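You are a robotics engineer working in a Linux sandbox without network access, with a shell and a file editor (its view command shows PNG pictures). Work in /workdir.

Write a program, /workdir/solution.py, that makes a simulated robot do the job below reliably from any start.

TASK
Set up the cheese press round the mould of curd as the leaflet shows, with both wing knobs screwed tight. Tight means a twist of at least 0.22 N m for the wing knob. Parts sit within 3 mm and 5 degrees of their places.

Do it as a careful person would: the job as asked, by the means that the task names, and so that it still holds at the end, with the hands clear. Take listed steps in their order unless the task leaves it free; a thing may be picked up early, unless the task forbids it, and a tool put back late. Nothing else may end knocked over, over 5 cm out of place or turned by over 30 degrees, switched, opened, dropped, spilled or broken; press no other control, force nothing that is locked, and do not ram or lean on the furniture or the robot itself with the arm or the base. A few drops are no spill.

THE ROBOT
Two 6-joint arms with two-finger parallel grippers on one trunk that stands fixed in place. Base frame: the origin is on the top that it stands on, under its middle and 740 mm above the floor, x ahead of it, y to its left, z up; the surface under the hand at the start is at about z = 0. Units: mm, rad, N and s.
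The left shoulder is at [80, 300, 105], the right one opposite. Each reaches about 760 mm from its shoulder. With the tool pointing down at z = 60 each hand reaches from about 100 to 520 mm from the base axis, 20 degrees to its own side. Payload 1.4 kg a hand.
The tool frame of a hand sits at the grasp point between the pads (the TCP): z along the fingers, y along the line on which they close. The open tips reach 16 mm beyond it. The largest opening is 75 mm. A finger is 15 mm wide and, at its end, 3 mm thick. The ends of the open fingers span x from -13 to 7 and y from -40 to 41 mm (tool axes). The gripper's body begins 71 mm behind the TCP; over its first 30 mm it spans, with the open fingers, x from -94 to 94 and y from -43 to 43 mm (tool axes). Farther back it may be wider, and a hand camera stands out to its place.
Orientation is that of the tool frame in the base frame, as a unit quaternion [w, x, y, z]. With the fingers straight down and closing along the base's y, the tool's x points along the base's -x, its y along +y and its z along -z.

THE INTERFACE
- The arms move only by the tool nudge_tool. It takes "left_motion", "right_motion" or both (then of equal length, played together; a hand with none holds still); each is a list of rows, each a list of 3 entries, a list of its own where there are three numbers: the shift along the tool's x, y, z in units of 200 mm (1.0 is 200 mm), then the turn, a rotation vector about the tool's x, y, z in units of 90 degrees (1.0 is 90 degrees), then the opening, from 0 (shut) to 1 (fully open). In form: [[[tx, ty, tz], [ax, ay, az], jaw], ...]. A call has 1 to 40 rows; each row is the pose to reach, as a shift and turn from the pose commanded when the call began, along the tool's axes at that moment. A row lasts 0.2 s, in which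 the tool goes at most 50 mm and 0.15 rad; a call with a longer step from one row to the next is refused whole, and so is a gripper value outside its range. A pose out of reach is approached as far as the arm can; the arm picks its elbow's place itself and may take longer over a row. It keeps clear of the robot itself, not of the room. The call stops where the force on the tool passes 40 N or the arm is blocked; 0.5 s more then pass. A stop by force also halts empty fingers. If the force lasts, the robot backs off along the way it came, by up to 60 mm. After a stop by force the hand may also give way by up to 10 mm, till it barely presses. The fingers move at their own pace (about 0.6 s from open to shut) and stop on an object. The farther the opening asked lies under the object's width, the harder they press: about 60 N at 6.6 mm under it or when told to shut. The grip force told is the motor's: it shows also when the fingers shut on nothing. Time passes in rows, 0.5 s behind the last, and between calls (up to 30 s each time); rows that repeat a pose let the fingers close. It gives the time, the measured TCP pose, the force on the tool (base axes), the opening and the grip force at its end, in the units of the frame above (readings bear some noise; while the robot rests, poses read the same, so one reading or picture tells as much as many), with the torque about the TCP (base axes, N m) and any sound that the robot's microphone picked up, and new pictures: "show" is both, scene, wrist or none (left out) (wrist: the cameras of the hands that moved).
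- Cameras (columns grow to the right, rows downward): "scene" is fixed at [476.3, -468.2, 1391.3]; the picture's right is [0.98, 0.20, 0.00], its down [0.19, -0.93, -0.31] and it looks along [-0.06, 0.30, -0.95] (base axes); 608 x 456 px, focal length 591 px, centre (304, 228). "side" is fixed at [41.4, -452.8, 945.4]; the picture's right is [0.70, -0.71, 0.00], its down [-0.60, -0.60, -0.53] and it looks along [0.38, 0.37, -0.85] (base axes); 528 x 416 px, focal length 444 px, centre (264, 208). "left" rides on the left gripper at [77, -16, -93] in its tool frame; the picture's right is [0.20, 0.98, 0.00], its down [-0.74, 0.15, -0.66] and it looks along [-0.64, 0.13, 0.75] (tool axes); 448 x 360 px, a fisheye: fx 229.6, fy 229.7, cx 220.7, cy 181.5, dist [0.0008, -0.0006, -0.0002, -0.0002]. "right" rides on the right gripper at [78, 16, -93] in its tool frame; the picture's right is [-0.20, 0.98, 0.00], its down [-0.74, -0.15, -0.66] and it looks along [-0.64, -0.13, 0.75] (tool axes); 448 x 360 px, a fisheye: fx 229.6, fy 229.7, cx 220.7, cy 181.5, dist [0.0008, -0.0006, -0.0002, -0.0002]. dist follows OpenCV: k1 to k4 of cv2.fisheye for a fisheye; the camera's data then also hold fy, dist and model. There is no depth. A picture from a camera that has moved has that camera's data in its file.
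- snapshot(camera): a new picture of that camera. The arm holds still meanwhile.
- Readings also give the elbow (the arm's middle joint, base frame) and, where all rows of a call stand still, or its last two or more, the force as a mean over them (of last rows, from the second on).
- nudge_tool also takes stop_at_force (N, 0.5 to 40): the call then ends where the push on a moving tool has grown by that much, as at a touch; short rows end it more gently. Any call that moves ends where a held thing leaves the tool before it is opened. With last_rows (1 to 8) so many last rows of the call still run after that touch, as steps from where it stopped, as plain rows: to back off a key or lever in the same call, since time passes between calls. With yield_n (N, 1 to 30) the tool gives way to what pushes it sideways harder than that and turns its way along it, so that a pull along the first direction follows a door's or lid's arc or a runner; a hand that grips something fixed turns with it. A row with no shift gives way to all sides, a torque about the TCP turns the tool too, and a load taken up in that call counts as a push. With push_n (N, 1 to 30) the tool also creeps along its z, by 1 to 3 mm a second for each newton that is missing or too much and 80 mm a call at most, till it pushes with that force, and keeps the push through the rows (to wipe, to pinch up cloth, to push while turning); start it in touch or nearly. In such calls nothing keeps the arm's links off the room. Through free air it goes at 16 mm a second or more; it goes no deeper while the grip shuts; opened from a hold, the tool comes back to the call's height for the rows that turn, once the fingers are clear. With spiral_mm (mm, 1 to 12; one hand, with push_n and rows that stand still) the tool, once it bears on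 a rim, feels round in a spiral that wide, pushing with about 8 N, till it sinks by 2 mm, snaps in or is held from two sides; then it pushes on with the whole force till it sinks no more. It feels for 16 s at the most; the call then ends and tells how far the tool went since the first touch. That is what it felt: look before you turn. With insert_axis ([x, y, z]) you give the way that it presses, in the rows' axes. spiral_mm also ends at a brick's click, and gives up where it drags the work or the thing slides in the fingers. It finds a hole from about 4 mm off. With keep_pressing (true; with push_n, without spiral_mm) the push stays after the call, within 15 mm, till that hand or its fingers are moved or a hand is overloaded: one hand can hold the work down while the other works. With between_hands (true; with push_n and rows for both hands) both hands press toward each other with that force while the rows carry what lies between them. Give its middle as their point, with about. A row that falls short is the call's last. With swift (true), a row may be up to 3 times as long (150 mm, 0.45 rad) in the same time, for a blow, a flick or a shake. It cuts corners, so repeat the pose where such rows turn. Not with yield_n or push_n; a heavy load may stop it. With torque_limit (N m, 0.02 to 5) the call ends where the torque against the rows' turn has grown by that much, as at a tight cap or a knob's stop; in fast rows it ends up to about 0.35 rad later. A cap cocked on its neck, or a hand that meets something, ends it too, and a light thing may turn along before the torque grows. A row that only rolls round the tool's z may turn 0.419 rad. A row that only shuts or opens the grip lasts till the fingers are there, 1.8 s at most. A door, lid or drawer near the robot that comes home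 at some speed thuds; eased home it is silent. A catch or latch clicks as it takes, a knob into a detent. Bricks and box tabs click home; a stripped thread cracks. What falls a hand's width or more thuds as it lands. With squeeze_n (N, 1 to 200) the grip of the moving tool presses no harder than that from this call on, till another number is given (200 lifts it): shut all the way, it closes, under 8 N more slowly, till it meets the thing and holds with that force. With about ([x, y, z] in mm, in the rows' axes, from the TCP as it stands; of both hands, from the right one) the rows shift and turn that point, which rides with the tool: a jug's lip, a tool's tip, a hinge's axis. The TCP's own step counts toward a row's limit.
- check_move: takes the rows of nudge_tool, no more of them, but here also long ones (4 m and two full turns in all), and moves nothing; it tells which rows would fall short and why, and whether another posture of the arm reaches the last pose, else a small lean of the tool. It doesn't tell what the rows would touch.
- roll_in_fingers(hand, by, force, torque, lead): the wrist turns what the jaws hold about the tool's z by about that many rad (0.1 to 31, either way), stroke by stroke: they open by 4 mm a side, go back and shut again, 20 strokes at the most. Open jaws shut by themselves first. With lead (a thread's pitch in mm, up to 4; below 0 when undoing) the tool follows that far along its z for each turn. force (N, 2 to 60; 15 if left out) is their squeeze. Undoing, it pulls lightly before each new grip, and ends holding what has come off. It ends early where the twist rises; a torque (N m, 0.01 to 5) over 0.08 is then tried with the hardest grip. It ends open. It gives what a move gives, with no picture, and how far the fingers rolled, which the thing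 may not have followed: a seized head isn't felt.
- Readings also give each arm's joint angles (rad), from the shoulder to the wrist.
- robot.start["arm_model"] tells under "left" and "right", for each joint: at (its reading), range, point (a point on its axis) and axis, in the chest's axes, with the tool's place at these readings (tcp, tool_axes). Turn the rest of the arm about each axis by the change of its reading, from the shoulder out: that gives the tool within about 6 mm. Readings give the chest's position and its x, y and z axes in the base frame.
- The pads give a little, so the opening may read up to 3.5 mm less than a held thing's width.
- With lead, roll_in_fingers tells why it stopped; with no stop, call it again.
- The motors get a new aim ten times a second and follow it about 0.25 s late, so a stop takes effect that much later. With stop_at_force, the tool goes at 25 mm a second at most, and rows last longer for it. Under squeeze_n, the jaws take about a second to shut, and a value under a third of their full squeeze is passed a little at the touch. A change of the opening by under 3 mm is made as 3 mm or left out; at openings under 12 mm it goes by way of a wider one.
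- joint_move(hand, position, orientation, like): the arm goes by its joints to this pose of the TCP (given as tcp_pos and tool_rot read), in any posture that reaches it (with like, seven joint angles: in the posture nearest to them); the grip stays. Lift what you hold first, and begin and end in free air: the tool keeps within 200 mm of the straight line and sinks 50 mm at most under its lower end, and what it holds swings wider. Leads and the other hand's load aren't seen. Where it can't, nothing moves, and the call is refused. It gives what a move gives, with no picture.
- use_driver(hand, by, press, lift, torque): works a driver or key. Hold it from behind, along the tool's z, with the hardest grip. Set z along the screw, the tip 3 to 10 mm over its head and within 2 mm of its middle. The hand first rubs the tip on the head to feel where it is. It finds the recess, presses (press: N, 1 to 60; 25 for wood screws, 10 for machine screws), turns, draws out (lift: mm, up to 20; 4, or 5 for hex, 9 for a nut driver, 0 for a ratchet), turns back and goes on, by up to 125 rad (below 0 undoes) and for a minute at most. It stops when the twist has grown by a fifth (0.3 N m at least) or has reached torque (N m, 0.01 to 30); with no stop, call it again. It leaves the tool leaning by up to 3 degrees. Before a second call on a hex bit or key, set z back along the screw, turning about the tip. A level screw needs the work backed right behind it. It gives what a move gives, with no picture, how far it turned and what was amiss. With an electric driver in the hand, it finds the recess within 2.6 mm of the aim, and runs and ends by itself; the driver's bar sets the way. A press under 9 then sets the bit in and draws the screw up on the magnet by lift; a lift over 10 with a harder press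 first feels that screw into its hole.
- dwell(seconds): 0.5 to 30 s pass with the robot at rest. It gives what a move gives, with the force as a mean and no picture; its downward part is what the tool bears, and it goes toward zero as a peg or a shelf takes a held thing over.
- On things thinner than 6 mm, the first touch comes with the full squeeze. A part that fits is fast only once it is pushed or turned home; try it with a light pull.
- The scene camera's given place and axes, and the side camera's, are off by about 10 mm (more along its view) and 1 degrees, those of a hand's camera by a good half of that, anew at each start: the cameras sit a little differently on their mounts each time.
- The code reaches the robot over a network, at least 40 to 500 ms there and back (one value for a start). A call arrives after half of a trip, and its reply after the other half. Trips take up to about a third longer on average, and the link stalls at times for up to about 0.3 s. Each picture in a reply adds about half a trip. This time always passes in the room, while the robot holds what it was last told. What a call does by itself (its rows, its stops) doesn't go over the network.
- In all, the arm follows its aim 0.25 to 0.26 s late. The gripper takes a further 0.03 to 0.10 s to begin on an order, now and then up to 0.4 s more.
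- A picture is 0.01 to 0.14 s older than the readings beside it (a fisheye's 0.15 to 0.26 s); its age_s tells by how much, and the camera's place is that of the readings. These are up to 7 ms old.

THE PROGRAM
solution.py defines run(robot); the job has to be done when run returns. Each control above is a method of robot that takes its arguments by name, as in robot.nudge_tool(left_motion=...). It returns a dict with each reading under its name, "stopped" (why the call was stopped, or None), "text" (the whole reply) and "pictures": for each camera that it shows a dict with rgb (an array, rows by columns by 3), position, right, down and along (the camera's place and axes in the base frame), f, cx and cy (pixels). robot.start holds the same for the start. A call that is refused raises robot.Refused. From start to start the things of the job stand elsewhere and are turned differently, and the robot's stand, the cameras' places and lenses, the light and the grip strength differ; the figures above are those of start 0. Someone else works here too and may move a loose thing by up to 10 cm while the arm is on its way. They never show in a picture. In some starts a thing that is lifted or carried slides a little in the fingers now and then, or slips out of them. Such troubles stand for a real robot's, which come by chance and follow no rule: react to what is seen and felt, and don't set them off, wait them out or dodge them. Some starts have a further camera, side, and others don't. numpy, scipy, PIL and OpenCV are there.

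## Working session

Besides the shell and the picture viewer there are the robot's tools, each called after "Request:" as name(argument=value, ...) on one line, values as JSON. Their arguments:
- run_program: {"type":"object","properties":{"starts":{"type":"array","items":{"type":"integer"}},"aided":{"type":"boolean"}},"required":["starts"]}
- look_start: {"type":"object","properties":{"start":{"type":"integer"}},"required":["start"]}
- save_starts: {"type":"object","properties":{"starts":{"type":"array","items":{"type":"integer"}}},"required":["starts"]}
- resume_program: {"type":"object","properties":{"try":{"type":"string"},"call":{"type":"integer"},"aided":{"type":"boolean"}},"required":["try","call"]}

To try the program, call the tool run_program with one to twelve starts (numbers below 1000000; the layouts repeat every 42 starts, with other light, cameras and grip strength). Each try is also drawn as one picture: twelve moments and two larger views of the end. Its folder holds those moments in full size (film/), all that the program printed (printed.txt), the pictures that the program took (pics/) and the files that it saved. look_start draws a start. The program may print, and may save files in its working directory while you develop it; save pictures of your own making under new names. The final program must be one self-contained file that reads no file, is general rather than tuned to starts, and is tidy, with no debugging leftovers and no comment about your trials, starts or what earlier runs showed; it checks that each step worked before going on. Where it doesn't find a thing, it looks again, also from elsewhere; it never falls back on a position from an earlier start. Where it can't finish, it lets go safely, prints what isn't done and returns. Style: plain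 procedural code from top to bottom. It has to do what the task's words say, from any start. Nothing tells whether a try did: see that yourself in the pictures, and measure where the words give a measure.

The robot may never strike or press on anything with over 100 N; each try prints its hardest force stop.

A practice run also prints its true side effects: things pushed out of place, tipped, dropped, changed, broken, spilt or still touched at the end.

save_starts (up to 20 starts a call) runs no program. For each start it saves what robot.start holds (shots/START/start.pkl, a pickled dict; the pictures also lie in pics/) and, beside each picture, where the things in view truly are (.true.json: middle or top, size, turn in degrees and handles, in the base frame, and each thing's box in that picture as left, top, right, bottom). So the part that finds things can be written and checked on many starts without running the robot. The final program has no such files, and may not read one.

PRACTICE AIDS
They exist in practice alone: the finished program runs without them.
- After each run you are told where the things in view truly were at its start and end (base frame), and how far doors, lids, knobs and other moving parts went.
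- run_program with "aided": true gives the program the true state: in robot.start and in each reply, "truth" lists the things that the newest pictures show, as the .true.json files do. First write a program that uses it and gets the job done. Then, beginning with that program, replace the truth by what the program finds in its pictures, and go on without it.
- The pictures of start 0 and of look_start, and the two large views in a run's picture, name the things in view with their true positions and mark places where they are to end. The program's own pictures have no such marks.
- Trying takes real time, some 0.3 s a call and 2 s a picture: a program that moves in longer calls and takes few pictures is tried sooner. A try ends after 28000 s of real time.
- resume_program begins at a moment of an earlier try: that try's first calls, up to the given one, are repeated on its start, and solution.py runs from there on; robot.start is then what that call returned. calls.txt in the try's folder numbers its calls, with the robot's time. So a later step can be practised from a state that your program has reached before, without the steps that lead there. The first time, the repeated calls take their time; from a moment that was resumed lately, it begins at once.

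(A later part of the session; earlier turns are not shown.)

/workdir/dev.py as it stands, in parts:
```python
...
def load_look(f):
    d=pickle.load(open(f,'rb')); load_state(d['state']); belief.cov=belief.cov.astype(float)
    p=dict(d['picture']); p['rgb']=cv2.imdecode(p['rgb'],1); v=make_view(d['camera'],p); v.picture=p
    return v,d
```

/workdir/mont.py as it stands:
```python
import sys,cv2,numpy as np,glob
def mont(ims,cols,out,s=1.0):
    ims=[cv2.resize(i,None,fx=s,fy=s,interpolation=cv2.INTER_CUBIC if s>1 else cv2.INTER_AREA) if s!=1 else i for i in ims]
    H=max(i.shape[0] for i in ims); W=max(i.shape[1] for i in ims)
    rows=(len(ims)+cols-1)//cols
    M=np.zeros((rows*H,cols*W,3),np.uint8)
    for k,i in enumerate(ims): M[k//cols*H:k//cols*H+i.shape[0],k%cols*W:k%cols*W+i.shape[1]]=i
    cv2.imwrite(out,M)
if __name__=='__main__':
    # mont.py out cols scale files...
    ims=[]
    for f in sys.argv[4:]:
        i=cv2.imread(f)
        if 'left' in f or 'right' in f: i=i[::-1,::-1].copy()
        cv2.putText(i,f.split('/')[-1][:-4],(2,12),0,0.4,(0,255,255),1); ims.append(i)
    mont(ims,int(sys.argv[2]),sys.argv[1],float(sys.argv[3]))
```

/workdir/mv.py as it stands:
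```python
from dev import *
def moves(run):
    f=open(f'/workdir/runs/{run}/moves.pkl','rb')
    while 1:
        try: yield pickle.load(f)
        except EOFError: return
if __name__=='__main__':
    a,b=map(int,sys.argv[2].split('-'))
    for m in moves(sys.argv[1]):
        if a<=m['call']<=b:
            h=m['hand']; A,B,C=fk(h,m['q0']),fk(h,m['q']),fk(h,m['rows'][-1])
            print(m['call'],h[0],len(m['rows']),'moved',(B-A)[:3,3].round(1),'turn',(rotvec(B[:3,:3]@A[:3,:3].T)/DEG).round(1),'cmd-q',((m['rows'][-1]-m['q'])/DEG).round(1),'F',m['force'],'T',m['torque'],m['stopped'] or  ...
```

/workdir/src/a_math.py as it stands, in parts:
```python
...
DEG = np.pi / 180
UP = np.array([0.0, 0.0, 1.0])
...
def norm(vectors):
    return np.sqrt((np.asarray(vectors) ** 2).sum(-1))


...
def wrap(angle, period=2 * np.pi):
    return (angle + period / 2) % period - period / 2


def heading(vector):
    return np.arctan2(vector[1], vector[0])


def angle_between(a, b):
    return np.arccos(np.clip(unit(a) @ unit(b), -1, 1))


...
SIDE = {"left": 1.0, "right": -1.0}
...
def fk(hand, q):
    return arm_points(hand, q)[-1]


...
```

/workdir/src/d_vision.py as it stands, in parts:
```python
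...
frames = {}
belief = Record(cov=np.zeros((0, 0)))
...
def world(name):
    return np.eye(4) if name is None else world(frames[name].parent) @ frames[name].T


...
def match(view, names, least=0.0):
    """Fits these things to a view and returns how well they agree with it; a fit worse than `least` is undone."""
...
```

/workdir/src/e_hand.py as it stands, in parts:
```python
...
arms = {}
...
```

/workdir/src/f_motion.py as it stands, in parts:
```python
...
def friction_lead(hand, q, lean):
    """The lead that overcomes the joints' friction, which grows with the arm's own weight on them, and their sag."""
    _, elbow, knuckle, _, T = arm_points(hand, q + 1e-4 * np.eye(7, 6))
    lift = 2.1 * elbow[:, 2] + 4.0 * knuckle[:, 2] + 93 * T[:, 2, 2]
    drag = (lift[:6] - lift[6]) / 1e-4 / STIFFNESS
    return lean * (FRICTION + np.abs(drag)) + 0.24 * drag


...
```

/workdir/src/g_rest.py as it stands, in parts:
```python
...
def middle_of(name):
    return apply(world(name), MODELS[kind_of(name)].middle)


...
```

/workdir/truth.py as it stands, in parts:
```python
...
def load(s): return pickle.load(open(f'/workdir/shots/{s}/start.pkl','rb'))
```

View /workdir/v/a.png

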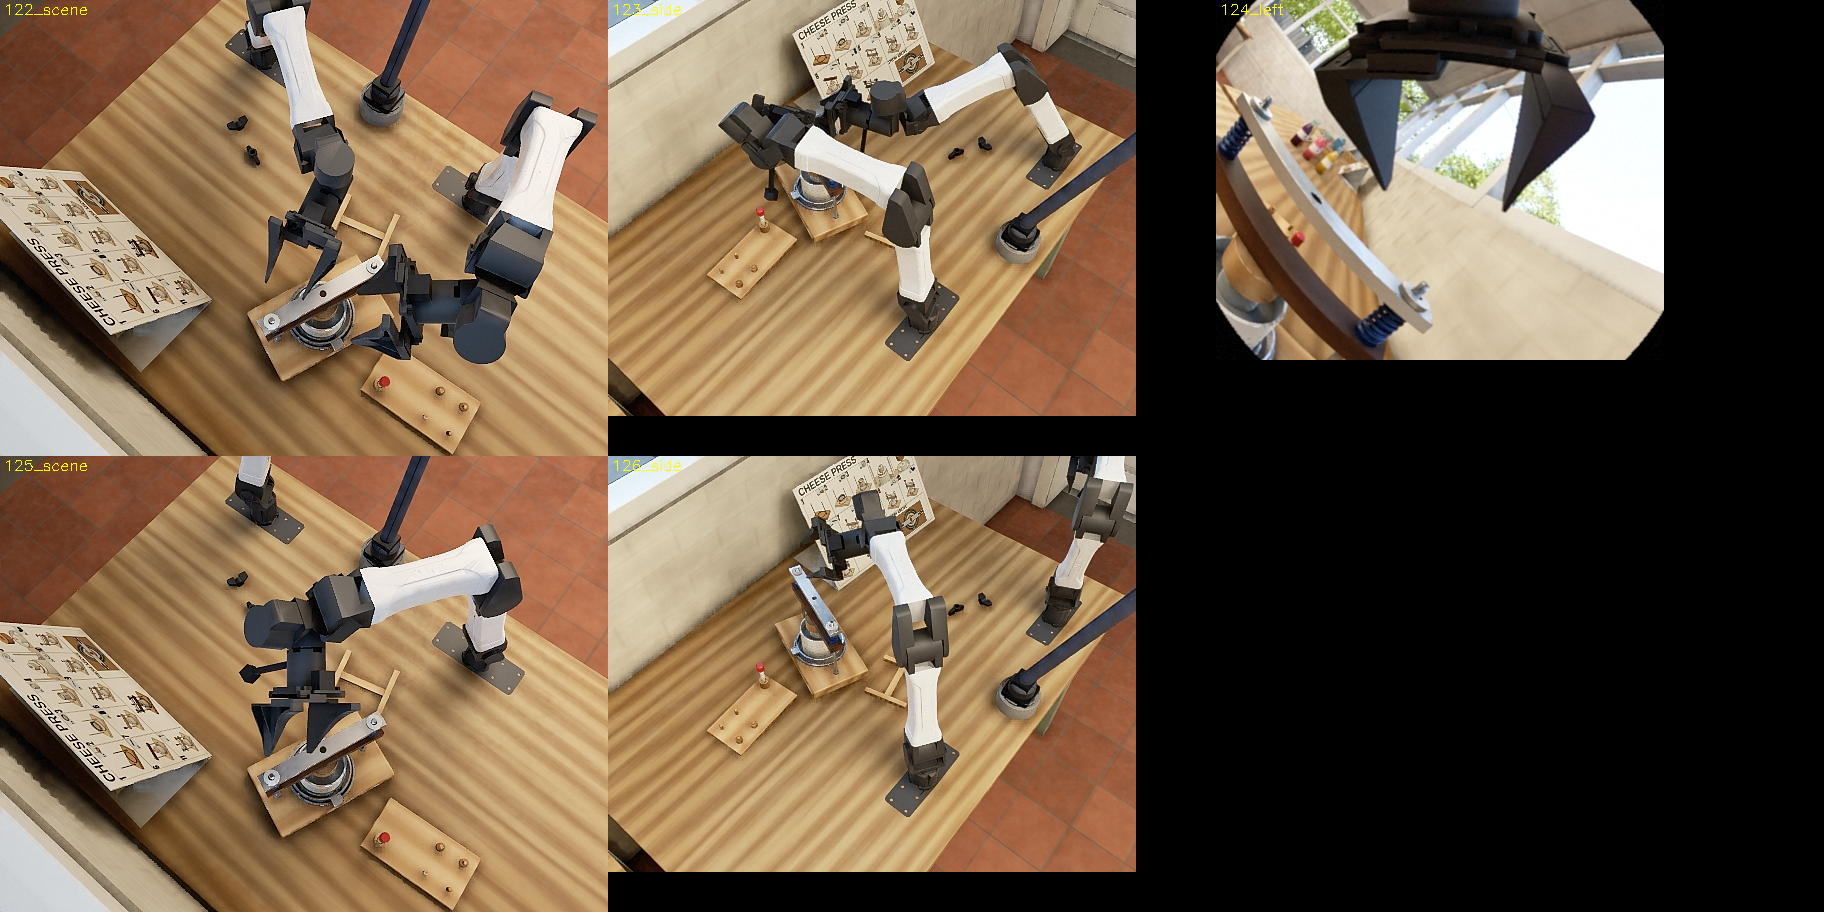

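```bash
cd /workdir && cat > t42.py <<'E'
from mv import *
for run in sys.argv[1:]:
    M=list(moves(run))
    for h in SIDE:
        out=[]
        for j in range(6):
            X=[];Y=[]
            for m in M:
                if m['hand']!=h or len(m['rows'])<4 or m['stopped'] or len(m['rows'])==20: continue
                r=m['rows'][:,j]; d=m['q'][j]-m['q0'][j]; dl=r[-1]-r[-4]
                if abs(d)<2*DEG or dl*d<=0 or abs(dl)<0.5*DEG: continue
                s=np.sign(d); lean=np.zeros(6); lean[j]=s
                sag=friction_lead(h,m['q'],0*lean)[j]; fr=friction_lead(h,m['q'],lean)[j]-sag
                X.append(fr); Y.append(m['rows'][-1][j]-m['q'][j]-sag-(m['load'][j] if np.ndim(m['load']) else 0))
            X,Y=np.array(X),np.array(Y)
            if len(X)<8: out.append('   -   '); continue
            up,dn=np.median((Y/X)[X>0]),np.median((Y/X)[X<0]); out.append(f"{up:.2f}/{dn:.2f}±{np.median(np.abs(Y/X-np.where(X>0,up,dn))):.2f}")
        print(run,h[0],' '.join(out))
E
OMP_NUM_THREADS=1 python3 t42.py $(cd runs; ls -d */moves.pkl | xargs -n1 dirname | tail -22) 2>/dev/null
```

```text
030_start28 l 1.08/1.31±0.21 0.91/1.13±0.14 1.16/0.70±0.16 0.86/1.05±0.14 1.18/1.40±0.08 1.46/0.99±0.17
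030_start28 r    -    0.92/0.94±0.14 1.04/0.99±0.10 1.09/0.97±0.15    -       -   
030_start38 l 0.44/0.79±0.38 1.11/1.24±0.20 0.94/1.06±0.10 1.05/1.18±0.16 1.28/1.40±0.13 1.10/1.34±0.29
030_start38 r    -       -       -       -       -       -   
033_start4 l    -       -       -       -       -       -   
033_start4 r    -       -       -       -       -       -   
034_start4 l    -       -       -       -       -       -   
034_start4 r    -       -       -       -       -       -   
036_start4 l 0.83/1.23±0.21 1.04/1.31±0.12 1.34/0.87±0.15 0.50/1.36±0.21 1.71/1.76±0.24 1.63/1.91±0.21
036_start4 r    -       -       -       -       -       -   
037_start4 l 1.06/1.10±0.15    -    1.27/0.69±0.06 0.80/1.30±0.30 1.16/1.27±0.35 1.07/1.21±0.10
037_start4 r    -       -       -       -       -       -   
038_start1 l 1.05/1.05±0.13 1.09/0.82±0.05 0.77/1.02±0.07 1.03/0.80±0.11    -       -   
038_start1 r    -    1.08/0.88±0.05 1.14/1.27±0.08 0.87/0.81±0.13    -       -   
038_start19 l 1.29/1.33±0.18 1.06/1.05±0.10 1.01/1.18±0.17 1.23/1.05±0.20 2.01/1.65±0.18 1.67/1.34±0.39
038_start19 r 1.18/0.99±0.27 1.08/0.88±0.13 1.26/0.78±0.13 1.04/0.97±0.25 1.21/0.89±0.13    -   
038_start3 l 1.02/0.43±0.16 1.04/0.99±0.08 1.01/1.21±0.21 0.87/0.87±0.24 1.36/0.75±0.54 1.08/0.93±0.18
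038_start3 r 0.94/0.86±0.31 1.08/0.90±0.10 0.80/1.14±0.20 1.10/0.89±0.19 1.30/1.16±0.25 1.41/1.06±0.25
038_start34 l 1.10/0.94±0.31 0.95/0.86±0.08 0.84/0.90±0.19 0.93/0.88±0.22 1.16/1.20±0.24 1.04/0.91±0.20
038_start34 r 1.36/0.86±0.34 0.99/0.89±0.08 0.97/1.10±0.20 1.20/0.80±0.15    -       -   
038_start38 l 0.76/0.82±0.17 0.97/0.94±0.09 1.01/0.79±0.17 0.78/1.02±0.20 0.92/1.29±0.15 0.96/1.29±0.24
038_start38 r 0.88/1.26±0.32 0.95/0.99±0.07 0.95/0.84±0.24 0.96/0.93±0.09    -    1.08/1.46±0.05
039_start19 l 1.27/1.25±0.20 1.10/1.24±0.16 0.67/1.23±0.33 1.16/0.69±0.26 1.93/1.86±0.11 1.68/1.70±0.28
039_start19 r    -       -       -       -       -       -   
041_start19 l 1.61/1.04±0.21 0.91/1.39±0.17 0.89/0.82±0.20 1.21/1.12±0.23 2.44/1.40±0.22 1.88/2.13±0.27
041_start19 r    -       -       -       -       -       -   
042_start19 l 1.57/1.04±0.22 0.98/1.63±0.18 1.19/0.96±0.14 0.89/1.06±0.08 1.80/1.18±0.36 1.66/0.80±0.30
042_start19 r    -       -       -       -       -       -   
043_start12 l 0.92/0.95±0.14 0.99/0.93±0.10 0.75/0.88±0.13 1.02/0.87±0.11 1.37/1.18±0.11 0.91/1.00±0.17
043_start12 r 1.07/0.95±0.23 0.98/0.81±0.08    -       -       -       -   
043_start16 l 0.99/1.06±0.17 0.93/0.92±0.07 0.97/1.03±0.14 0.97/0.83±0.16 1.11/1.20±0.13 1.00/1.13±0.12
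043_start16 r    -       -    0.71/1.15±0.13    -       -       -   
043_start3 l 0.89/1.02±0.19 1.05/0.95±0.09 1.04/1.02±0.15 0.66/0.55±0.07 1.31/1.28±0.22    -   
043_start3 r 0.81/0.98±0.10 1.02/0.92±0.06 0.93/0.65±0.25 0.95/1.00±0.16 1.23/0.98±0.10 1.18/1.20±0.14
043_start5 l 1.17/1.26±0.19 0.88/0.95±0.10 0.87/0.96±0.12 1.03/0.70±0.13 0.96/1.00±0.11 1.18/1.36±0.15
043_start5 r 0.94/1.66±0.21 0.83/1.07±0.08 0.93/0.81±0.04 0.69/0.76±0.03    -    1.29/1.35±0.13
044_start12 l 0.98/1.21±0.18 0.97/0.97±0.15 1.00/0.88±0.19 0.94/1.01±0.20 1.31/1.33±0.23 1.21/0.90±0.13
044_start12 r 0.89/0.67±0.24 1.05/0.99±0.09 0.98/0.97±0.17 0.74/0.85±0.13 0.96/1.08±0.23 1.04/1.06±0.05
044_start16 l 0.95/0.93±0.14 1.00/0.93±0.06 0.96/1.01±0.10 0.94/0.87±0.14 1.11/1.04±0.13 0.89/0.90±0.14
044_start16 r 0.25/1.01±0.42 1.21/0.79±0.12 0.33/1.23±0.25 1.24/0.55±0.16 1.08/0.94±0.11 1.22/0.60±0.15
044_start3 l 0.78/0.86±0.20 1.01/0.90±0.09 0.94/1.14±0.17 0.81/0.77±0.20 1.31/1.10±0.09 1.32/1.11±0.18
044_start3 r 0.98/0.76±0.35 1.14/0.90±0.11 0.90/1.00±0.14 0.95/0.93±0.17 1.42/0.98±0.18 1.46/0.99±0.14
044_start5 l 1.13/1.29±0.21 0.90/0.75±0.12 1.01/0.76±0.12 0.75/0.92±0.10 0.91/1.07±0.14 1.19/1.29±0.16
044_start5 r 0.88/1.38±0.23 0.97/0.83±0.11 0.88/1.13±0.13 0.91/0.54±0.09 1.12/1.12±0.15 1.19/1.22±0.16
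```

```bash
cd /workdir && cat > t43.py <<'E'
from mv import *
for m in moves('044_start12'):
    if 443<=m['call']<=468 and m['hand']=='right':
        h='right'; print(m['call'],len(m['rows']),'q',(m['q']/DEG).round(1),'dq',((m['q']-m['q0'])/DEG).round(1),'cmd-q',((m['rows'][-1]-m['q'])/DEG).round(1),'fr',((friction_lead(h,m['q'],np.ones(6))-friction_lead(h,m['q'],np.zeros(6)))/DEG).round(1),(friction_lead(h,m['q'],np.zeros(6))/DEG).round(1)[1:4], 'z',fk(h,m['q'])[2,3].round(1))
for i in (118,120):
    v,d=load_look(f'runs/044_start12/dbg/{i}_right.pkl')
    print(world('knob 1').round(2),world('base')[:3,3],world('right').round(2), arms['right'].bias/DEG,world('right')[:3,3]-fk('right',arms['right'].q)[:3,3])
    print([(t['centre'],t['foot_top_z'],t['tilt']) for t in d['truth'] if 'knob' in t['name'] or 'base' in t['name']])
E
OMP_NUM_THREADS=1 python3 t43.py
```

```text
443 23 q [ 44.6  33.1  75.4 -20.3  96.1   1. ] dq [-23.4  31.8 -44.1 -77.1   5.7  28.8] cmd-q [ 0.3  1.4 -1.8 -1.1  0.7  0.8] fr [0.4 1.8 1.2 1.4 0.7 0.8] [-0.3 -0.2 -0.1] z 269.4
446 3 q [ 43.8  33.   77.5 -22.3  94.6   1.7] dq [-0.8 -0.2  2.4 -2.1 -1.3  0.6] cmd-q [-0.3 -2.3  1.2 -2.  -0.8  0.9] fr [0.4 1.8 1.2 1.5 0.7 0.8] [-0.3 -0.2 -0.1] z 260.9
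449 2 q [ 43.3  32.9  78.5 -23.5  93.7   1.6] dq [-0.5 -0.1  1.  -1.2 -0.9 -0.1] cmd-q [-0.3 -1.2  1.1 -1.5 -0.8 -0.8] fr [0.4 1.7 1.2 1.5 0.7 0.8] [-0.3 -0.2 -0.1] z 258.6
450 2 q [ 43.6  32.9  78.5 -23.1  93.7   1.6] dq [ 0.3  0.1 -0.   0.4 -0.   0. ] cmd-q [ 0.2 -0.6  0.5  1.3 -0.1 -0.5] fr [0.4 1.7 1.2 1.5 0.7 0.8] [-0.3 -0.2 -0.1] z 256.4
451 2 q [ 43.3  32.9  78.5 -23.2  93.7   1.6] dq [-0.3 -0.   0.  -0.1  0.1 -0. ] cmd-q [-0.2 -1.   0.5  0.2 -0.1 -0.5] fr [0.4 1.7 1.2 1.5 0.7 0.8] [-0.3 -0.2 -0.1] z 256.8
454 2 q [ 43.4  32.8  78.5 -23.1  93.3   1.2] dq [ 0.1 -0.1 -0.   0.1 -0.4 -0.4] cmd-q [-0.1 -2.3  0.9  0.3 -1.1 -0.8] fr [0.4 1.7 1.2 1.5 0.7 0.8] [-0.3 -0.2 -0.1] z 257.7
455 2 q [ 43.2  32.8  78.6 -23.4  92.8   1.2] dq [-0.2 -0.   0.2 -0.2 -0.5 -0. ] cmd-q [-0.1 -1.7  1.   0.1 -0.8 -0.3] fr [0.4 1.7 1.2 1.5 0.7 0.8] [-0.3 -0.2 -0.1] z 257.4
456 2 q [ 43.4  32.8  78.7 -23.4  93.    1.2] dq [ 0.2 -0.   0.1 -0.   0.2 -0. ] cmd-q [ 0.1 -1.6 -0.1  1.5  0.2 -0.2] fr [0.4 1.7 1.2 1.5 0.7 0.8] [-0.3 -0.2 -0.1] z 257.2
457 3 q [ 43.3  32.8  79.  -24.   92.9   1.2] dq [-0.2  0.   0.3 -0.6 -0.1  0. ] cmd-q [-0.1 -0.2  1.4 -1.5 -0.4 -0.3] fr [0.4 1.7 1.2 1.5 0.7 0.8] [-0.3 -0.2 -0.1] z 256.2
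458 2 q [ 43.5  32.9  79.2 -24.4  92.9   1.2] dq [ 0.2  0.   0.2 -0.5 -0.  -0. ] cmd-q [ 0.1 -0.7  1.4  0.7 -0.  -0.3] fr [0.4 1.7 1.2 1.5 0.7 0.8] [-0.3 -0.2 -0.1] z 256.3
459 2 q [ 43.2  32.8  79.3 -24.4  92.9   1.2] dq [-0.3 -0.1  0.1  0.1  0.1  0. ] cmd-q [-0.1 -0.8  1.   1.8  0.  -0.3] fr [0.4 1.7 1.2 1.5 0.7 0.8] [-0.3 -0.2 -0.1] z 256.2
460 6 q [ 43.4  32.9  80.7 -27.1  92.8   1.2] dq [ 0.2  0.1  1.4 -2.8 -0.1  0. ] cmd-q [ 0.2  1.5  1.3  0.2 -0.1 -0.5] fr [0.4 1.7 1.2 1.5 0.7 0.8] [-0.3 -0.2 -0.1] z 254.5
461 20 q [ 43.5  32.7  80.  -25.2  92.8   1.2] dq [ 0.1 -0.2 -0.7  1.9  0.  -0. ] cmd-q [ 0.1  0.   2.1  3.   0.1 -0.6] fr [0.4 1.7 1.2 1.5 0.7 0.8] [-0.3 -0.2 -0.1] z 255.0
462 20 q [ 43.5  32.5  80.4 -25.7  93.    1. ] dq [ 0.  -0.2  0.4 -0.5  0.2 -0.1] cmd-q [ 0.2 -1.   1.7  2.6  0.2 -0.5] fr [0.4 1.7 1.2 1.5 0.7 0.8] [-0.3 -0.2 -0.1] z 255.9
463 9 q [ 52.8  40.1  67.9 -20.3 129.6   1. ] dq [  9.3   7.6 -12.5   5.5  36.6  -0. ] cmd-q [ 0.7  2.6 -0.2  3.9  1.3 -0.5] fr [0.4 1.9 1.2 1.3 0.7 0.8] [-0.4 -0.2 -0.1] z 252.5
464 1 q [ 52.9  40.1  67.6 -20.3 130.    0.9] dq [ 0.   0.  -0.3 -0.1  0.3 -0.1] cmd-q [ 0.1 -0.6  0.4  0.3 -0.5  0.1] fr [0.4 1.9 1.2 1.3 0.7 0.8] [-0.4 -0.2 -0.1] z 254.7
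465 6 q [ 52.8  40.   65.7 -16.7 129.9   1. ] dq [-0.1 -0.1 -1.9  3.6 -0.1  0.1] cmd-q [ 0.2 -2.1 -1.4  0.3 -0.1 -0.1] fr [0.4 1.9 1.2 1.3 0.7 0.8] [-0.4 -0.2 -0.1] z 258.1
466 1 q [ 52.7  40.1  65.7 -16.6 129.7   1.1] dq [-0.1  0.1  0.   0.1 -0.2  0.1] cmd-q [ 0.2 -0.5  0.2  0.3 -0.  -0.1] fr [0.4 1.9 1.2 1.3 0.7 0.8] [-0.4 -0.2 -0.1] z 256.5
467 2 q [ 52.7  40.2  65.6 -16.6 129.8   1. ] dq [-0.   0.  -0.1  0.   0.1 -0.1] cmd-q [ 0.2 -0.6  0.2  0.2 -0.1 -0. ] fr [0.4 1.9 1.2 1.3 0.7 0.8] [-0.4 -0.2 -0.1] z 256.4
468 5 q [ 56.1  31.3  79.7 -21.1 132.6   1.1] dq [ 3.4 -8.9 14.  -4.6  2.8  0.1] cmd-q [ 0.5 -1.9  1.  -1.2  1.   0.6] fr [0.4 1.7 1.2 1.3 0.7 0.8] [-0.3 -0.2 -0.1] z 255.9
[[  0.59   0.81  -0.   554.66]
 [ -0.81   0.59  -0.   152.29]
 [ -0.     0.     1.   231.56]
 [  0.     0.     0.     1.  ]] [467.59 187.85  -1.64] [[ -0.02  -0.63   0.77 542.31]
 [ -0.     0.77   0.63 142.59]
 [ -1.     0.01  -0.02 244.63]
 [  0.     0.     0.     1.  ]] [ 0.05 -0.03  0.12 -0.08 -0.04  0.06] [  0.91  -2.41 -16.27]
[([471.0, 189.0, 112.0], [0.0, 224.0], 0), ([240.0, -226.0, 10.0], [0.0, 19.0], 90), ([553.0, 153.0, 242.0], [228.0, 257.0], 6)]
[[  0.59   0.81   0.   557.28]
 [ -0.81   0.59  -0.01 149.1 ]
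 [ -0.01  -0.     1.   226.1 ]
 [  0.     0.     0.     1.  ]] [467.6  187.98  -1.64] [[ -0.02  -0.64   0.77 545.18]
 [ -0.01   0.77   0.64 139.4 ]
 [ -1.     0.    -0.02 239.27]
 [  0.     0.     0.     1.  ]] [ 0.14 -0.03  0.15  0.13 -0.06  0.02] [  2.08  -2.7  -17.53]
[([471.0, 189.0, 112.0], [0.0, 224.0], 0), ([240.0, -226.0, 10.0], [0.0, 19.0], 90), ([555.0, 149.0, 236.0], [222.0, 251.0], 6)]
```

```bash
cd /workdir && cat > t43.py <<'E'
from mv import *
for i in range(108,121):
    f=glob.glob(f'runs/044_start12/dbg/{i}_*.pkl')[0]
    v,d=load_look(f); T=world('knob 1'); fr=frames['knob 1']
    ts=[t for t in d['truth'] if 'knob' in t['name']]
    t=min(ts,key=lambda t:norm(np.array(t['centre'])-middle_of('knob 1'))) if ts else None
    print(i,v.camera[:5],fr.parent,'mine',middle_of('knob 1').round(1),'z',T[:3,2].round(3),'tilt',round(angle_between(T[:3,2],UP)/DEG,1),'yaw',round(heading(T[:3,0])/DEG,1),'| sd',(np.sqrt(np.diag(belief.cov)[fr.block])[3:]/DEG).round(1),'|',t and (t['centre'],t['foot_top_z'],t['tilt'],t['yaw']))
    if fr.parent: print('      in hand',fr.T[:3,2].round(3),fr.T[:3,3].round(1))
E
OMP_NUM_THREADS=1 python3 t43.py; cat src/d_vision.py
```

```text
108 left  None mine [495.   52.8   7.5] z [-0.99  0.16 -0.  ] tilt 90.0 yaw -99.0 | sd [0. 1. 0.] | ([498.0, 54.0, 10.0], [0.0, 19.0], 90, -100.0)
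109 left  None mine [495.3  52.1   6.7] z [-0.98  0.17 -0.  ] tilt 90.0 yaw -100.1 | sd [0.2 0.8 0.2] | ([498.0, 54.0, 10.0], [0.0, 19.0], 90, -100.0)
110 left  None mine [493.   52.6   8.8] z [-0.98  0.18 -0.  ] tilt 90.1 yaw -100.4 | sd [0.2 0.6 0.2] | ([498.0, 54.0, 10.0], [0.0, 19.0], 90, -100.0)
111 left  left mine [495.9  49.2  40.2] z [-0.98  0.18  0.05] tilt 86.9 yaw -100.4 | sd [0.7 0.6 0.5] | ([498.0, 51.0, 42.0], [33.0, 52.0], 91, -100.0)
      in hand [ 0.95 -0.   -0.32] [-18.8  -0.1  18.8]
112 left  left mine [170.4 -96.9  36.4] z [0. 1. 0.] tilt 90.0 yaw 179.8 | sd [0.5 0.5 0.4] | ([176.0, -97.0, 36.0], [26.0, 46.0], 93, -180.0)
      in hand [ 0.95 -0.01 -0.32] [-19.2   0.1  19.2]
113 right None mine [ 168.5 -100.4    9.5] z [-0.06  1.    0.  ] tilt 90.0 yaw 3.5 | sd [0.2 0.9 0.2] | ([173.0, -100.0, 9.0], [-5.0, 24.0], 90, -180.0)
114 right None mine [ 168.7 -100.1    9.1] z [-0.1   0.99  0.  ] tilt 90.0 yaw 5.7 | sd [0.2 0.6 0.2] | ([173.0, -100.0, 9.0], [-5.0, 24.0], 90, -180.0)
115 right right mine [170.  -98.7  38.5] z [-0.11  0.99  0.02] tilt 88.8 yaw 6.1 | sd [0.8 0.6 0.8] | ([174.0, -101.0, 40.0], [26.0, 55.0], 90, -179.0)
      in hand [-1.    0.01 -0.02] [14.  -0.  14.3]
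116 right right mine [554.6 152.9 251.1] z [-0.01  0.01  1.  ] tilt 0.9 yaw -54.0 | sd [1.1 0.7 1. ] | ([553.0, 154.0, 250.0], [235.0, 264.0], 5, 118.0)
      in hand [-1.    0.01 -0.02] [12.7 -0.5 16.2]
117 left  right mine [557.5 149.3 240.7] z [-0.   -0.01  1.  ] tilt 0.4 yaw -53.7 | sd [0.9 0.6 0.7] | ([553.0, 153.0, 241.0], [226.0, 255.0], 6, 119.0)
      in hand [-1.    0.01 -0.03] [12.8 -0.4 16. ]
118 right right mine [554.6 152.2 243.2] z [-0.   -0.01  1.  ] tilt 0.3 yaw -53.7 | sd [0.7 0.5 0.6] | ([553.0, 153.0, 242.0], [228.0, 257.0], 6, 119.0)
      in hand [-1.    0.   -0.02] [12.8 -0.4 15.9]
119 left  right mine [557.1 149.6 238. ] z [-0.   -0.01  1.  ] tilt 0.4 yaw -53.7 | sd [0.7 0.4 0.6] | ([555.0, 149.0, 236.0], [222.0, 251.0], 6, 119.0)
      in hand [-1.    0.   -0.02] [12.9 -0.4 15.8]
120 right right mine [557.2 149.  237.7] z [ 0.   -0.01  1.  ] tilt 0.4 yaw -54.0 | sd [0.6 0.4 0.5] | ([555.0, 149.0, 236.0], [222.0, 251.0], 6, 119.0)
      in hand [-1.   -0.   -0.02] [12.8 -0.3 15.8]


# ---------------------------------------------------------------- what is where: frames and their uncertainty

frames = {}
belief = Record(cov=np.zeros((0, 0)))


def new_block(sigmas):
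    """Makes room in the filter for further unknowns and returns their indices."""
    n, k = len(belief.cov), len(sigmas)
    cov = np.zeros((n + k, n + k))
    cov[:n, :n], cov[n:, n:] = belief.cov, np.diag(np.square(sigmas))
    belief.cov = cov
    return np.arange(n, n + k)


def reset_block(block, cov):
    belief.cov[block, :], belief.cov[:, block] = 0, 0
    belief.cov[np.ix_(block, block)] = cov


def spread(T, sideways, height, lean, yaw):
    """Covariance, in the axes of the pose T, of errors along and about the room's axes."""
    R = np.kron(np.eye(2), T[:3, :3])
    return R.T @ np.diag(np.square([sideways, sideways, height, lean, lean, yaw]) + 1e-12) @ R


def world(name):
    return np.eye(4) if name is None else world(frames[name].parent) @ frames[name].T


def put(name, T, sigmas, parent=None, kind=None):
    """Declares a frame to be at the pose T in the room, fixed to a parent, with these errors (see spread)."""
    if name not in frames:
        frames[name] = Record(block=new_block(np.zeros(6)), arm=None, witnesses=set())
    frame = frames[name]
    frame.kind, frame.parent, frame.T = kind, parent, inv(world(parent)) @ T
    reset_block(frame.block, spread(T, *sigmas))


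def loosen(name, *sigmas):
    block = frames[name].block
    belief.cov[np.ix_(block, block)] += spread(world(name), *sigmas)


def chain(name):
    return [] if name is None else [name] + chain(frames[name].parent)


def nudge_frames(step):
    for name, frame in frames.items():
        if frame.arm is not None:
            frame.arm.errors = frame.arm.errors + step[frame.block]
            locate_hand(name)
        elif len(frame.block) and step[frame.block].any():
            frame.T = frame.T @ pose(rot(step[frame.block[3:]]), step[frame.block[:3]])


def remember():
    return belief.cov.copy(), {name: (f.T, f.arm and f.arm.errors) for name, f in frames.items()}


def restore(memory):
    belief.cov = memory[0].copy()
    for name, (T, errors) in memory[1].items():
        frames[name].T = T
        if errors is not None:
            frames[name].arm.errors = errors


# ---------------------------------------------------------------- pictures and model edges

def make_view(camera, picture):
    """A picture with its colour gradients: one channel of brightness, two of hue."""
    rgb = cv2.GaussianBlur(picture["rgb"].astype(np.float32), (0, 0), 0.7)
    level = rgb.mean(2, keepdims=True) + 20
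    grey = cv2.GaussianBlur(level, (0, 0), 4.0)[..., None]
    hue = cv2.GaussianBlur((rgb + 20) / level, (0, 0), 2.0)
    gradients = []
    for dx, dy in ((1, 0), (0, 1)):
        g = cv2.Scharr(rgb, cv2.CV_32F, dx, dy, scale=1 / 32) / grey
        light = g.mean(2, keepdims=True)
        tint = g - light * hue
        gradients.append(np.dstack([light, 1.3 * (tint[..., 0] - tint[..., 2]), 2.0 * tint[..., 1]]))
    gx, gy = gradients
    tensor = np.dstack([(gx * gx).sum(2), (gx * gy).sum(2), (gy * gy).sum(2)])
    return Record(camera=camera, rgb=rgb, tensor=tensor, maps=None, plan=None, fisheye=picture.get("model") == "fisheye",
                  f=picture["f"], centre=np.array([picture["cx"], picture["cy"]]) - 0.5, size=np.array(rgb.shape[1::-1]))


def project(view, points):
    """Pixels of points given in the camera's axes."""
    if view.fisheye:
        off = np.maximum(np.hypot(points[..., 0], points[..., 1]), 1e-9)
        return view.centre + points[..., :2] * (view.f * np.arctan2(off, points[..., 2]) / off)[..., None]
    return view.centre + points[..., :2] * (view.f / np.maximum(points[..., 2], 1e-3))[..., None]


def in_picture(view, pixels, border=3):
    inside = ((pixels > border) & (pixels < view.size - 1 - border)).all(-1)
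    return inside & (norm(pixels - view.centre) < 236 - border) if view.fisheye else inside


def hidden(eye, points, skip=(), hands=SIDE):
    """Which points of the room are hidden from the eye by the things and the arms."""
    covered = np.zeros(len(points), bool)
    ray, length = unit(points - eye), norm(points - eye)
    for name, frame in frames.items():
        if frame.kind is None or name in skip:
            continue
        shape, back = MODELS[frame.kind], inv(world(name))
        centre = apply(inv(back), shape.middle) - eye
        near = np.flatnonzero(~covered & (norm(centre - ray * np.clip(ray @ centre, 0, length)[:, None]) < shape.radius))
        for solid in shape.solids if len(near) else ():
            covered[near] |= length_inside(solid, apply(back, eye), apply(back, points[near])) > 0.6
    return covered | hidden_by_links(eye, ray, length, hands)


def model_edges(kind, eye, focal, spacing):
    """Edge points, directions and weights of a model seen from an eye in its own axes, about `spacing` pixels apart."""
    shape = MODELS[kind]
    per_sample = EDGE_STEP * focal / max(norm(shape.middle - eye) - 0.4 * shape.radius, 40)
    edges = shape.edges[::max(1, int(round(spacing / per_sample)))]
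    centre, direction, radius = edges[:, :3], edges[:, 3:6], edges[:, 6:7]
    to_eye = eye - centre
    to_eye -= direction * (to_eye * direction).sum(1, keepdims=True)
    sine = np.minimum(np.abs(radius) / np.maximum(norm(to_eye), 1e-6)[:, None], 1)
    points = centre + radius * np.sqrt(1 - sine ** 2) * np.cross(direction, unit(to_eye)) + np.abs(radius) * sine * unit(to_eye)
    return points, direction, edges[:, 7]


def outline(view, name, spacing=2.5):
    """The edge points of a thing that the view should show."""
    T, camera = world(name), world(view.camera)
    points, directions, weights = model_edges(frames[name].kind, apply(inv(T), camera[:3, 3]), view.f, spacing)
    local = apply(inv(camera) @ T, points)
    keep = in_picture(view, project(view, local))
    keep[keep] = ~hidden(camera[:3, 3], apply(T, points[keep]))
    return Record(view=view, name=name, points=points[keep], directions=directions[keep], weights=weights[keep])


def linearise(edges):
    """Pixels and normals of an outline, and how its pixels move with each unknown of the filter."""
    view, T = edges.view, world(edges.name)
    back = inv(world(view.camera))
    points = apply(T, edges.points)
    local = apply(back, points)
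    pixels = project(view, local)
    slope = np.stack([(project(view, local + 0.01 * axis) - pixels) / 0.01 for axis in back[:3, :3].T], -1)
    tangent = np.einsum("nij,nj->ni", slope, edges.directions @ T[:3, :3].T)
    normals = unit(tangent)[:, ::-1] * [1, -1]
    jacobian = np.zeros((len(points), 2, len(belief.cov)))
    carriers, viewers = chain(edges.name), chain(view.camera)
    for name in set(carriers) ^ set(viewers):
        frame, F = frames[name], world(name)
        if len(frame.block):
            along = slope @ F[:3, :3]
            twist = np.concatenate([along, np.cross(apply(inv(F), points)[:, None], along)], -1)
            jacobian[:, :, frame.block] = (1 if name in carriers else -1) * (twist if frame.arm is None else twist @ frame.arm.gain)
    facing = np.minimum(1, 1.5 * norm(tangent) / norm(slope.reshape(-1, 6)) * np.sqrt(2))
    return pixels, normals, jacobian, edges.weights * facing


def edge_strength(tensor, nx, ny):
    """Contrast across the normal (nx, ny), lessened where the picture's edge runs another way."""
    across = np.maximum(tensor[..., 0] * nx * nx + 2 * tensor[..., 1] * nx * ny + tensor[..., 2] * ny * ny, 0)
    return np.sqrt(across) * (across / (tensor[..., 0] + tensor[..., 2] + 1e-5)) ** 2


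def trust(strength):
    return strength ** 2 / (strength ** 2 + 0.06 ** 2)


def nearest_edges(view, pixels, normals, reach):
    """For each pixel the offset along its normal to the likeliest edge of the picture, and the trust in that edge."""
    offsets = np.arange(-np.ceil(2.5 * reach) - 1, np.ceil(2.5 * reach) + 1.1, 0.5)
    at = (pixels[:, None] + offsets[:, None] * normals[:, None]).astype(np.float32)
    s = edge_strength(cv2.remap(view.tensor, at[..., 0], at[..., 1], cv2.INTER_CUBIC), normals[:, :1], normals[:, 1:])
    before, mid, after = s[:, :-4], s[:, 2:-2], s[:, 4:]
    peak = (mid >= s[:, 1:-3]) & (mid > s[:, 3:-1])
    where = offsets[2:-2] + np.clip(0.5 * (before - after) / np.minimum(before - 2 * mid + after, -1e-9), -0.5, 0.5)
    best = (peak * trust(mid) * mid ** 0.5 * np.exp(-0.5 * (where / reach) ** 2)).argmax(1)
    rows = np.arange(len(pixels))
    return where[rows, best], (peak * trust(mid))[rows, best]


def agreement(edges):
    """The share of an outline that lies on edges of the picture."""
    if len(edges.points) < 6:
        return 0.0
    pixels, normals, _, weights = linearise(edges)
    offset, found = nearest_edges(edges.view, pixels, normals, 1.0)
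    return float(weights @ (found * np.exp(-0.5 * (offset / 0.9) ** 2)) / weights.sum())


def refine(outlines, start=None, reaches=(2.5, 2.0, 1.5, 1.0, 0.8, 0.8)):
    """One iterated Kalman update, which pulls the outlines onto the edges of their pictures."""
    outlines = [edges for edges in outlines if len(edges.points) >= 6]
    if not outlines:
        return
    n = len(belief.cov)
    total = np.zeros(n) if start is None else start.copy()
    nudge_frames(total)
    for reach in reaches:
        information, pull = np.zeros((n, n)), np.zeros(n)
        for edges in outlines:
            pixels, normals, jacobian, weights = linearise(edges)
            offset, found = nearest_edges(edges.view, pixels, normals, reach)
            used = np.flatnonzero(jacobian.any((0, 1)))
            rows = np.einsum("ni,nij->nj", normals, jacobian[:, :, used])
            weights = weights * found / (1 + (offset / reach) ** 2) ** 2
            weights *= 1 / (0.6 ** 2 * (1 + weights.sum() / 60))
            information[np.ix_(used, used)] += (rows.T * weights) @ rows
            pull[used] += (rows.T * weights) @ (offset + rows @ total[used])
        cov = np.linalg.solve(np.eye(n) + belief.cov @ information, belief.cov)
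        step = cov @ pull - total
        nudge_frames(step)
        total += step
    belief.cov = (cov + cov.T) / 2


def edge_maps(view):
    """Trust in an edge near each pixel, for eight directions, less what any place thereabouts would score."""
    if view.maps is None:
        maps = []
        for a in np.arange(8) * np.pi / 8:
            m = cv2.GaussianBlur(cv2.dilate(trust(edge_strength(view.tensor, np.cos(a), np.sin(a))).astype(np.float32), np.ones((2, 2))), (0, 0), 1.0)
            maps.append(m - 0.7 * cv2.blur(m, (25, 25)))
        view.maps = np.pad(np.array(maps), ((0, 0), (1, 1), (1, 1)))
    return view.maps


def map_values(view, pixels, normals):
    direction = np.round(np.arctan2(normals[..., 1], normals[..., 0]) * 8 / np.pi).astype(int) % 8
    x, y = (np.clip(pixels[..., k] + 2, 0, view.size[k] + 1).astype(int) for k in (0, 1))
    return edge_maps(view)[direction, y, x]


def map_scores(view, pixels, normals, weights):
    """Mean edge score of outlines given as pixels of shape (..., n, 2)."""
    return map_values(view, pixels, normals) @ weights / weights.sum()


def first_guesses(outlines, count=4):
    """Steps of the filter that bring the outlines of one view near its edges, from a search along the main uncertainties."""
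    view = outlines[0].view
    pixels, normals, jacobian, weights = (np.concatenate(part) for part in zip(*map(linearise, outlines)))
    used = np.flatnonzero(jacobian.any((0, 1)))
    if not len(used):
        return [None]
    pick = np.unique(np.linspace(0, len(pixels) - 1, 160).astype(int))
    pixels, normals, jacobian, weights = pixels[pick], normals[pick], jacobian[pick][:, :, used], weights[pick]
    values, vectors = np.linalg.eigh(belief.cov[np.ix_(used, used)])
    root = vectors * np.sqrt(np.maximum(values, 0))
    across = np.einsum("ni,nij->nj", normals, jacobian) @ root
    sizes, modes = np.linalg.svd(across / np.sqrt(len(pixels)), full_matrices=False)[1:]
    if sizes[0] < 0.8:
        return [None]
    sizes, modes = sizes[:6], modes[:6][sizes[:6] > 0.3]
    sizes = sizes[:len(modes)]
    motion = np.moveaxis(jacobian @ (root @ modes.T), -1, 0).reshape(len(modes), -1).astype(np.float32)

    def rate(z):
        moved = pixels.astype(np.float32) + (z.astype(np.float32) @ motion).reshape(len(z), -1, 2)
        return map_scores(view, moved, normals, weights) - 0.004 * (z ** 2).sum(1)

    step = 1.3
    while np.prod(2 * np.floor(3 * sizes[:3] / step) + 1) > 30000:
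        step *= 1.1
    axes = [np.arange(-int(3 * s / step), int(3 * s / step) + 1) * step / s if k < 3 else [0.0] for k, s in enumerate(sizes)]
    grid = np.stack(np.meshgrid(*axes, indexing="ij"), -1).reshape(-1, len(sizes))
    scores = np.concatenate([rate(part) for part in np.array_split(grid, len(grid) // 3000 + 1)])
    found, random = [], np.random.default_rng(0)
    for _ in range(3 * count):
        z = grid[scores.argmax()]
        scores[norm((grid - z) * sizes) < 2.2 * step] = -9
        for scale in (2.0, 1.5, 1.0, 0.7, 0.5):
            trials = z + np.vstack([0 * z, random.normal(size=(100, len(z))) * np.minimum(scale / sizes, 0.5 * scale)])
            rates = rate(trials)
            z = trials[rates.argmax()]
        found.append((rates.max(), z))
    found.sort(key=lambda item: -item[0])
    gain = belief.cov[:, used] @ (vectors / np.sqrt(np.maximum(values, 1e-14)) * (values > 1e-14)) @ modes.T
    kept = []
    for score, z in found:
        if score > 0.7 * found[0][0] - 0.02 and all(norm((z - other) * sizes) > 1.5 for other in kept):
            kept.append(z)
    return [gain @ z for z in kept[:count]]


def match(view, names, least=0.0):
    """Fits these things to a view and returns how well they agree with it; a fit worse than `least` is undone."""
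    before, best = remember(), (least, None)
    outlines = [edges for edges in (outline(view, name) for name in names) if len(edges.points) >= 6]
    if not outlines:
        return 0.0
    for guess in first_guesses(outlines):
        if guess is not None:
            nudge_frames(guess)
            outlines = [outline(view, edges.name) for edges in outlines]
            restore(before)
        refine(outlines, guess)
        score = np.average([agreement(edges) for edges in outlines], weights=[np.sqrt(len(e.points) + 1e-9) for e in outlines])
        if score > best[0]:
            best = score, remember()
        restore(before)
    if best[1] is None:
        return 0.0
    restore(best[1])
    return best[0]
```

```bash
cd /workdir && cat > t44.py <<'E'
from dev import *
import re
for run in sys.argv[1:]:
  for f in sorted(glob.glob(f'runs/{run}/dbg/*.pkl')):
    try: d=pickle.load(open(f,'rb'))
    except Exception as e: continue
    held=[(h,a.held) for h,a in d['state']['arms'].items() if a.held and 'knob' in a.held]
    if not held: continue
    v,d=load_look(f); h,n=held[0]; T=world(n)
    ts=[t for t in d['truth'] if 'knob' in t['name']]
    if not ts: continue
    t=min(ts,key=lambda t:norm(np.array(t['centre'])-middle_of(n)))
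    line=f"{run} {os.path.basename(f)[:5]} c{d['state']['calls']} {h[0]} tool {angle_between(world(h)[:3,2],-UP)/DEG:.0f} true tilt {t['tilt']} yaw {wrap(t['yaw'],180):.0f} h {t['foot_top_z'][1]-t['foot_top_z'][0]:.0f} | mine {angle_between(T[:3,2],UP)/DEG:.1f} {wrap(heading(T[:3,0])/DEG,180):.1f} roll {T[2,0]/DEG:.1f} a {d['found'].get(n,0):.2f}"
    belief.cov[frames[n].block[3:],frames[n].block[3:]]+=(5*DEG)**2; belief.cov[frames[n].block[:3],frames[n].block[:3]]+=1
    a=match(v,[n]); T=world(n)
    print(line,f"| loose {angle_between(T[:3,2],UP)/DEG:.1f} {wrap(heading(T[:3,0])/DEG,180):.1f} roll {T[2,0]/DEG:.1f} a {a:.2f} sd",(np.sqrt(np.diag(belief.cov)[frames[n].block])[3:]/DEG).round(1))
E
grep -l "thread started" runs/*/log.txt; OMP_NUM_THREADS=1 python3 t44.py $(grep -l "thread started" runs/*/log.txt | cut -d/ -f2)
```

```text
runs/038_start19/log.txt
runs/038_start3/log.txt
runs/041_start19/log.txt
runs/044_start12/log.txt
038_start19 077_l c340 l tool 30 true tilt 90 yaw 78 h 20 | mine 90.1 78.9 roll -0.5 a 0.64 | loose 89.9 79.0 roll -1.3 a 0.72 sd [1.5 0.4 1.7]
038_start19 078_l c342 l tool 60 true tilt 0 yaw 61 h 24 | mine 0.7 59.7 roll -0.3 a 0.65 | loose 1.9 60.1 roll -0.4 a 0.77 sd [1.1 0.4 1.5]
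038_start19 079_l c344 l tool 60 true tilt 1 yaw 61 h 25 | mine 0.3 60.4 roll 0.0 a 0.65 | loose 0.4 61.0 roll -0.1 a 0.75 sd [1.4 0.4 1.7]
038_start3 085_r c397 r tool 30 true tilt 90 yaw 9 h 19 | mine 90.7 9.3 roll 0.3 a 0.68 | loose 90.6 9.3 roll -0.5 a 0.71 sd [0.9 0.4 1.6]
038_start3 086_r c399 r tool 31 true tilt 89 yaw -90 h 21 | mine 90.2 -89.8 roll -0.2 a 0.61 | loose 89.3 -89.9 roll 0.6 a 0.64 sd [0.9 0.4 1.9]
038_start3 089_l c416 l tool 0 true tilt 90 yaw -90 h 28 | mine 92.0 85.0 roll -1.0 a 0.45 | loose 92.7 89.1 roll -10.7 a 0.59 sd [0.6 0.6 0.8]
038_start3 090_l c418 l tool 92 true tilt 4 yaw 66 h 28 | mine 2.4 57.3 roll -0.0 a 0.44 | loose 3.6 65.2 roll 3.6 a 0.52 sd [0.8 0.6 0.9]
038_start3 091_l c420 l tool 89 true tilt 4 yaw 65 h 28 | mine 0.9 56.7 roll 0.8 a 0.44 | loose 4.0 63.2 roll 3.1 a 0.54 sd [0.8 0.7 1. ]
038_start3 092_l c424 l tool 90 true tilt 3 yaw 64 h 27 | mine 0.6 56.5 roll 0.2 a 0.45 | loose 3.1 62.8 roll 2.7 a 0.54 sd [0.8 0.6 0.9]
041_start19 108_r c529 r tool 1 true tilt 90 yaw -84 h 20 | mine 89.3 -84.2 roll -0.8 a 0.56 | loose 91.4 -84.0 roll -0.8 a 0.63 sd [0.7 0.7 1. ]
041_start19 109_r c531 r tool 1 true tilt 90 yaw -45 h 20 | mine 89.1 -45.1 roll 0.3 a 0.50 | loose 90.4 -45.0 roll 0.5 a 0.59 sd [0.7 0.6 0.9]
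041_start19 112_l c549 l tool 10 true tilt 90 yaw -45 h 29 | mine 89.2 -49.3 roll -1.6 a 0.52 | loose 89.4 -46.0 roll -10.2 a 0.64 sd [0.7 0.5 1.3]
041_start19 113_l c551 l tool 80 true tilt 4 yaw 86 h 28 | mine 0.9 76.1 roll -0.4 a 0.57 | loose 3.1 83.7 roll 3.0 a 0.67 sd [0.6 0.5 1.3]
041_start19 114_l c553 l tool 79 true tilt 5 yaw 85 h 28 | mine 0.4 76.2 roll 0.3 a 0.58 | loose 3.5 82.6 roll 3.1 a 0.66 sd [0.7 0.5 1.2]
041_start19 115_r c566 l tool 79 true tilt 4 yaw 85 h 27 | mine 1.2 76.2 roll 1.2 a 0.65 | loose 0.4 63.3 roll -0.0 a 0.68 sd [2.5 1.5 1.9]
041_start19 116_l c567 l tool 79 true tilt 4 yaw 85 h 27 | mine 2.0 77.4 roll 0.7 a 0.55 | loose 3.4 83.6 roll 2.8 a 0.67 sd [0.6 0.5 1.2]
041_start19 117_r c580 l tool 81 true tilt 3 yaw 84 h 26 | mine 1.3 77.0 roll 1.3 a 0.55 | loose 2.0 84.5 roll 2.0 a 0.64 sd [2.4 2.3 1.8]
041_start19 118_l c581 l tool 81 true tilt 3 yaw 84 h 27 | mine 1.3 78.4 roll 0.5 a 0.57 | loose 2.1 82.7 roll 2.1 a 0.66 sd [0.6 0.5 1.2]
044_start12 111_l c419 l tool 16 true tilt 91 yaw 80 h 19 | mine 86.9 79.6 roll -0.0 a 0.56 | loose 93.1 80.3 roll -0.9 a 0.53 sd [0.7 0.9 0.8]
044_start12 112_l c421 l tool 18 true tilt 93 yaw 0 h 20 | mine 90.0 -0.2 roll 0.2 a 0.56 | loose 90.5 0.2 roll -0.1 a 0.57 sd [0.7 0.9 0.7]
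044_start12 115_r c442 r tool 0 true tilt 90 yaw 1 h 29 | mine 88.8 6.1 roll 1.4 a 0.46 | loose 89.8 1.2 roll 10.1 a 0.59 sd [0.8 0.7 1.1]
044_start12 116_r c444 r tool 89 true tilt 5 yaw -62 h 29 | mine 0.9 -54.0 roll 0.9 a 0.44 | loose 3.3 -60.7 roll -3.3 a 0.51 sd [1.  0.8 1.2]
044_start12 117_l c447 r tool 89 true tilt 6 yaw -61 h 29 | mine 0.4 -53.7 roll -0.1 a 0.33 | loose 4.0 -56.4 roll -0.6 a 0.41 sd [1.8 2.4 0.8]
044_start12 118_r c448 r tool 89 true tilt 6 yaw -61 h 29 | mine 0.3 -53.7 roll -0.2 a 0.44 | loose 4.1 -59.9 roll -4.0 a 0.48 sd [1.3 0.9 1.4]
044_start12 119_l c452 r tool 89 true tilt 6 yaw -61 h 29 | mine 0.4 -53.7 roll -0.3 a 0.35 | loose 3.5 -56.2 roll -0.8 a 0.47 sd [1.7 2.6 0.7]
044_start12 120_r c453 r tool 89 true tilt 6 yaw -61 h 29 | mine 0.4 -54.0 roll -0.4 a 0.45 | loose 4.4 -59.9 roll -4.1 a 0.51 sd [1.  0.8 1.2]
```

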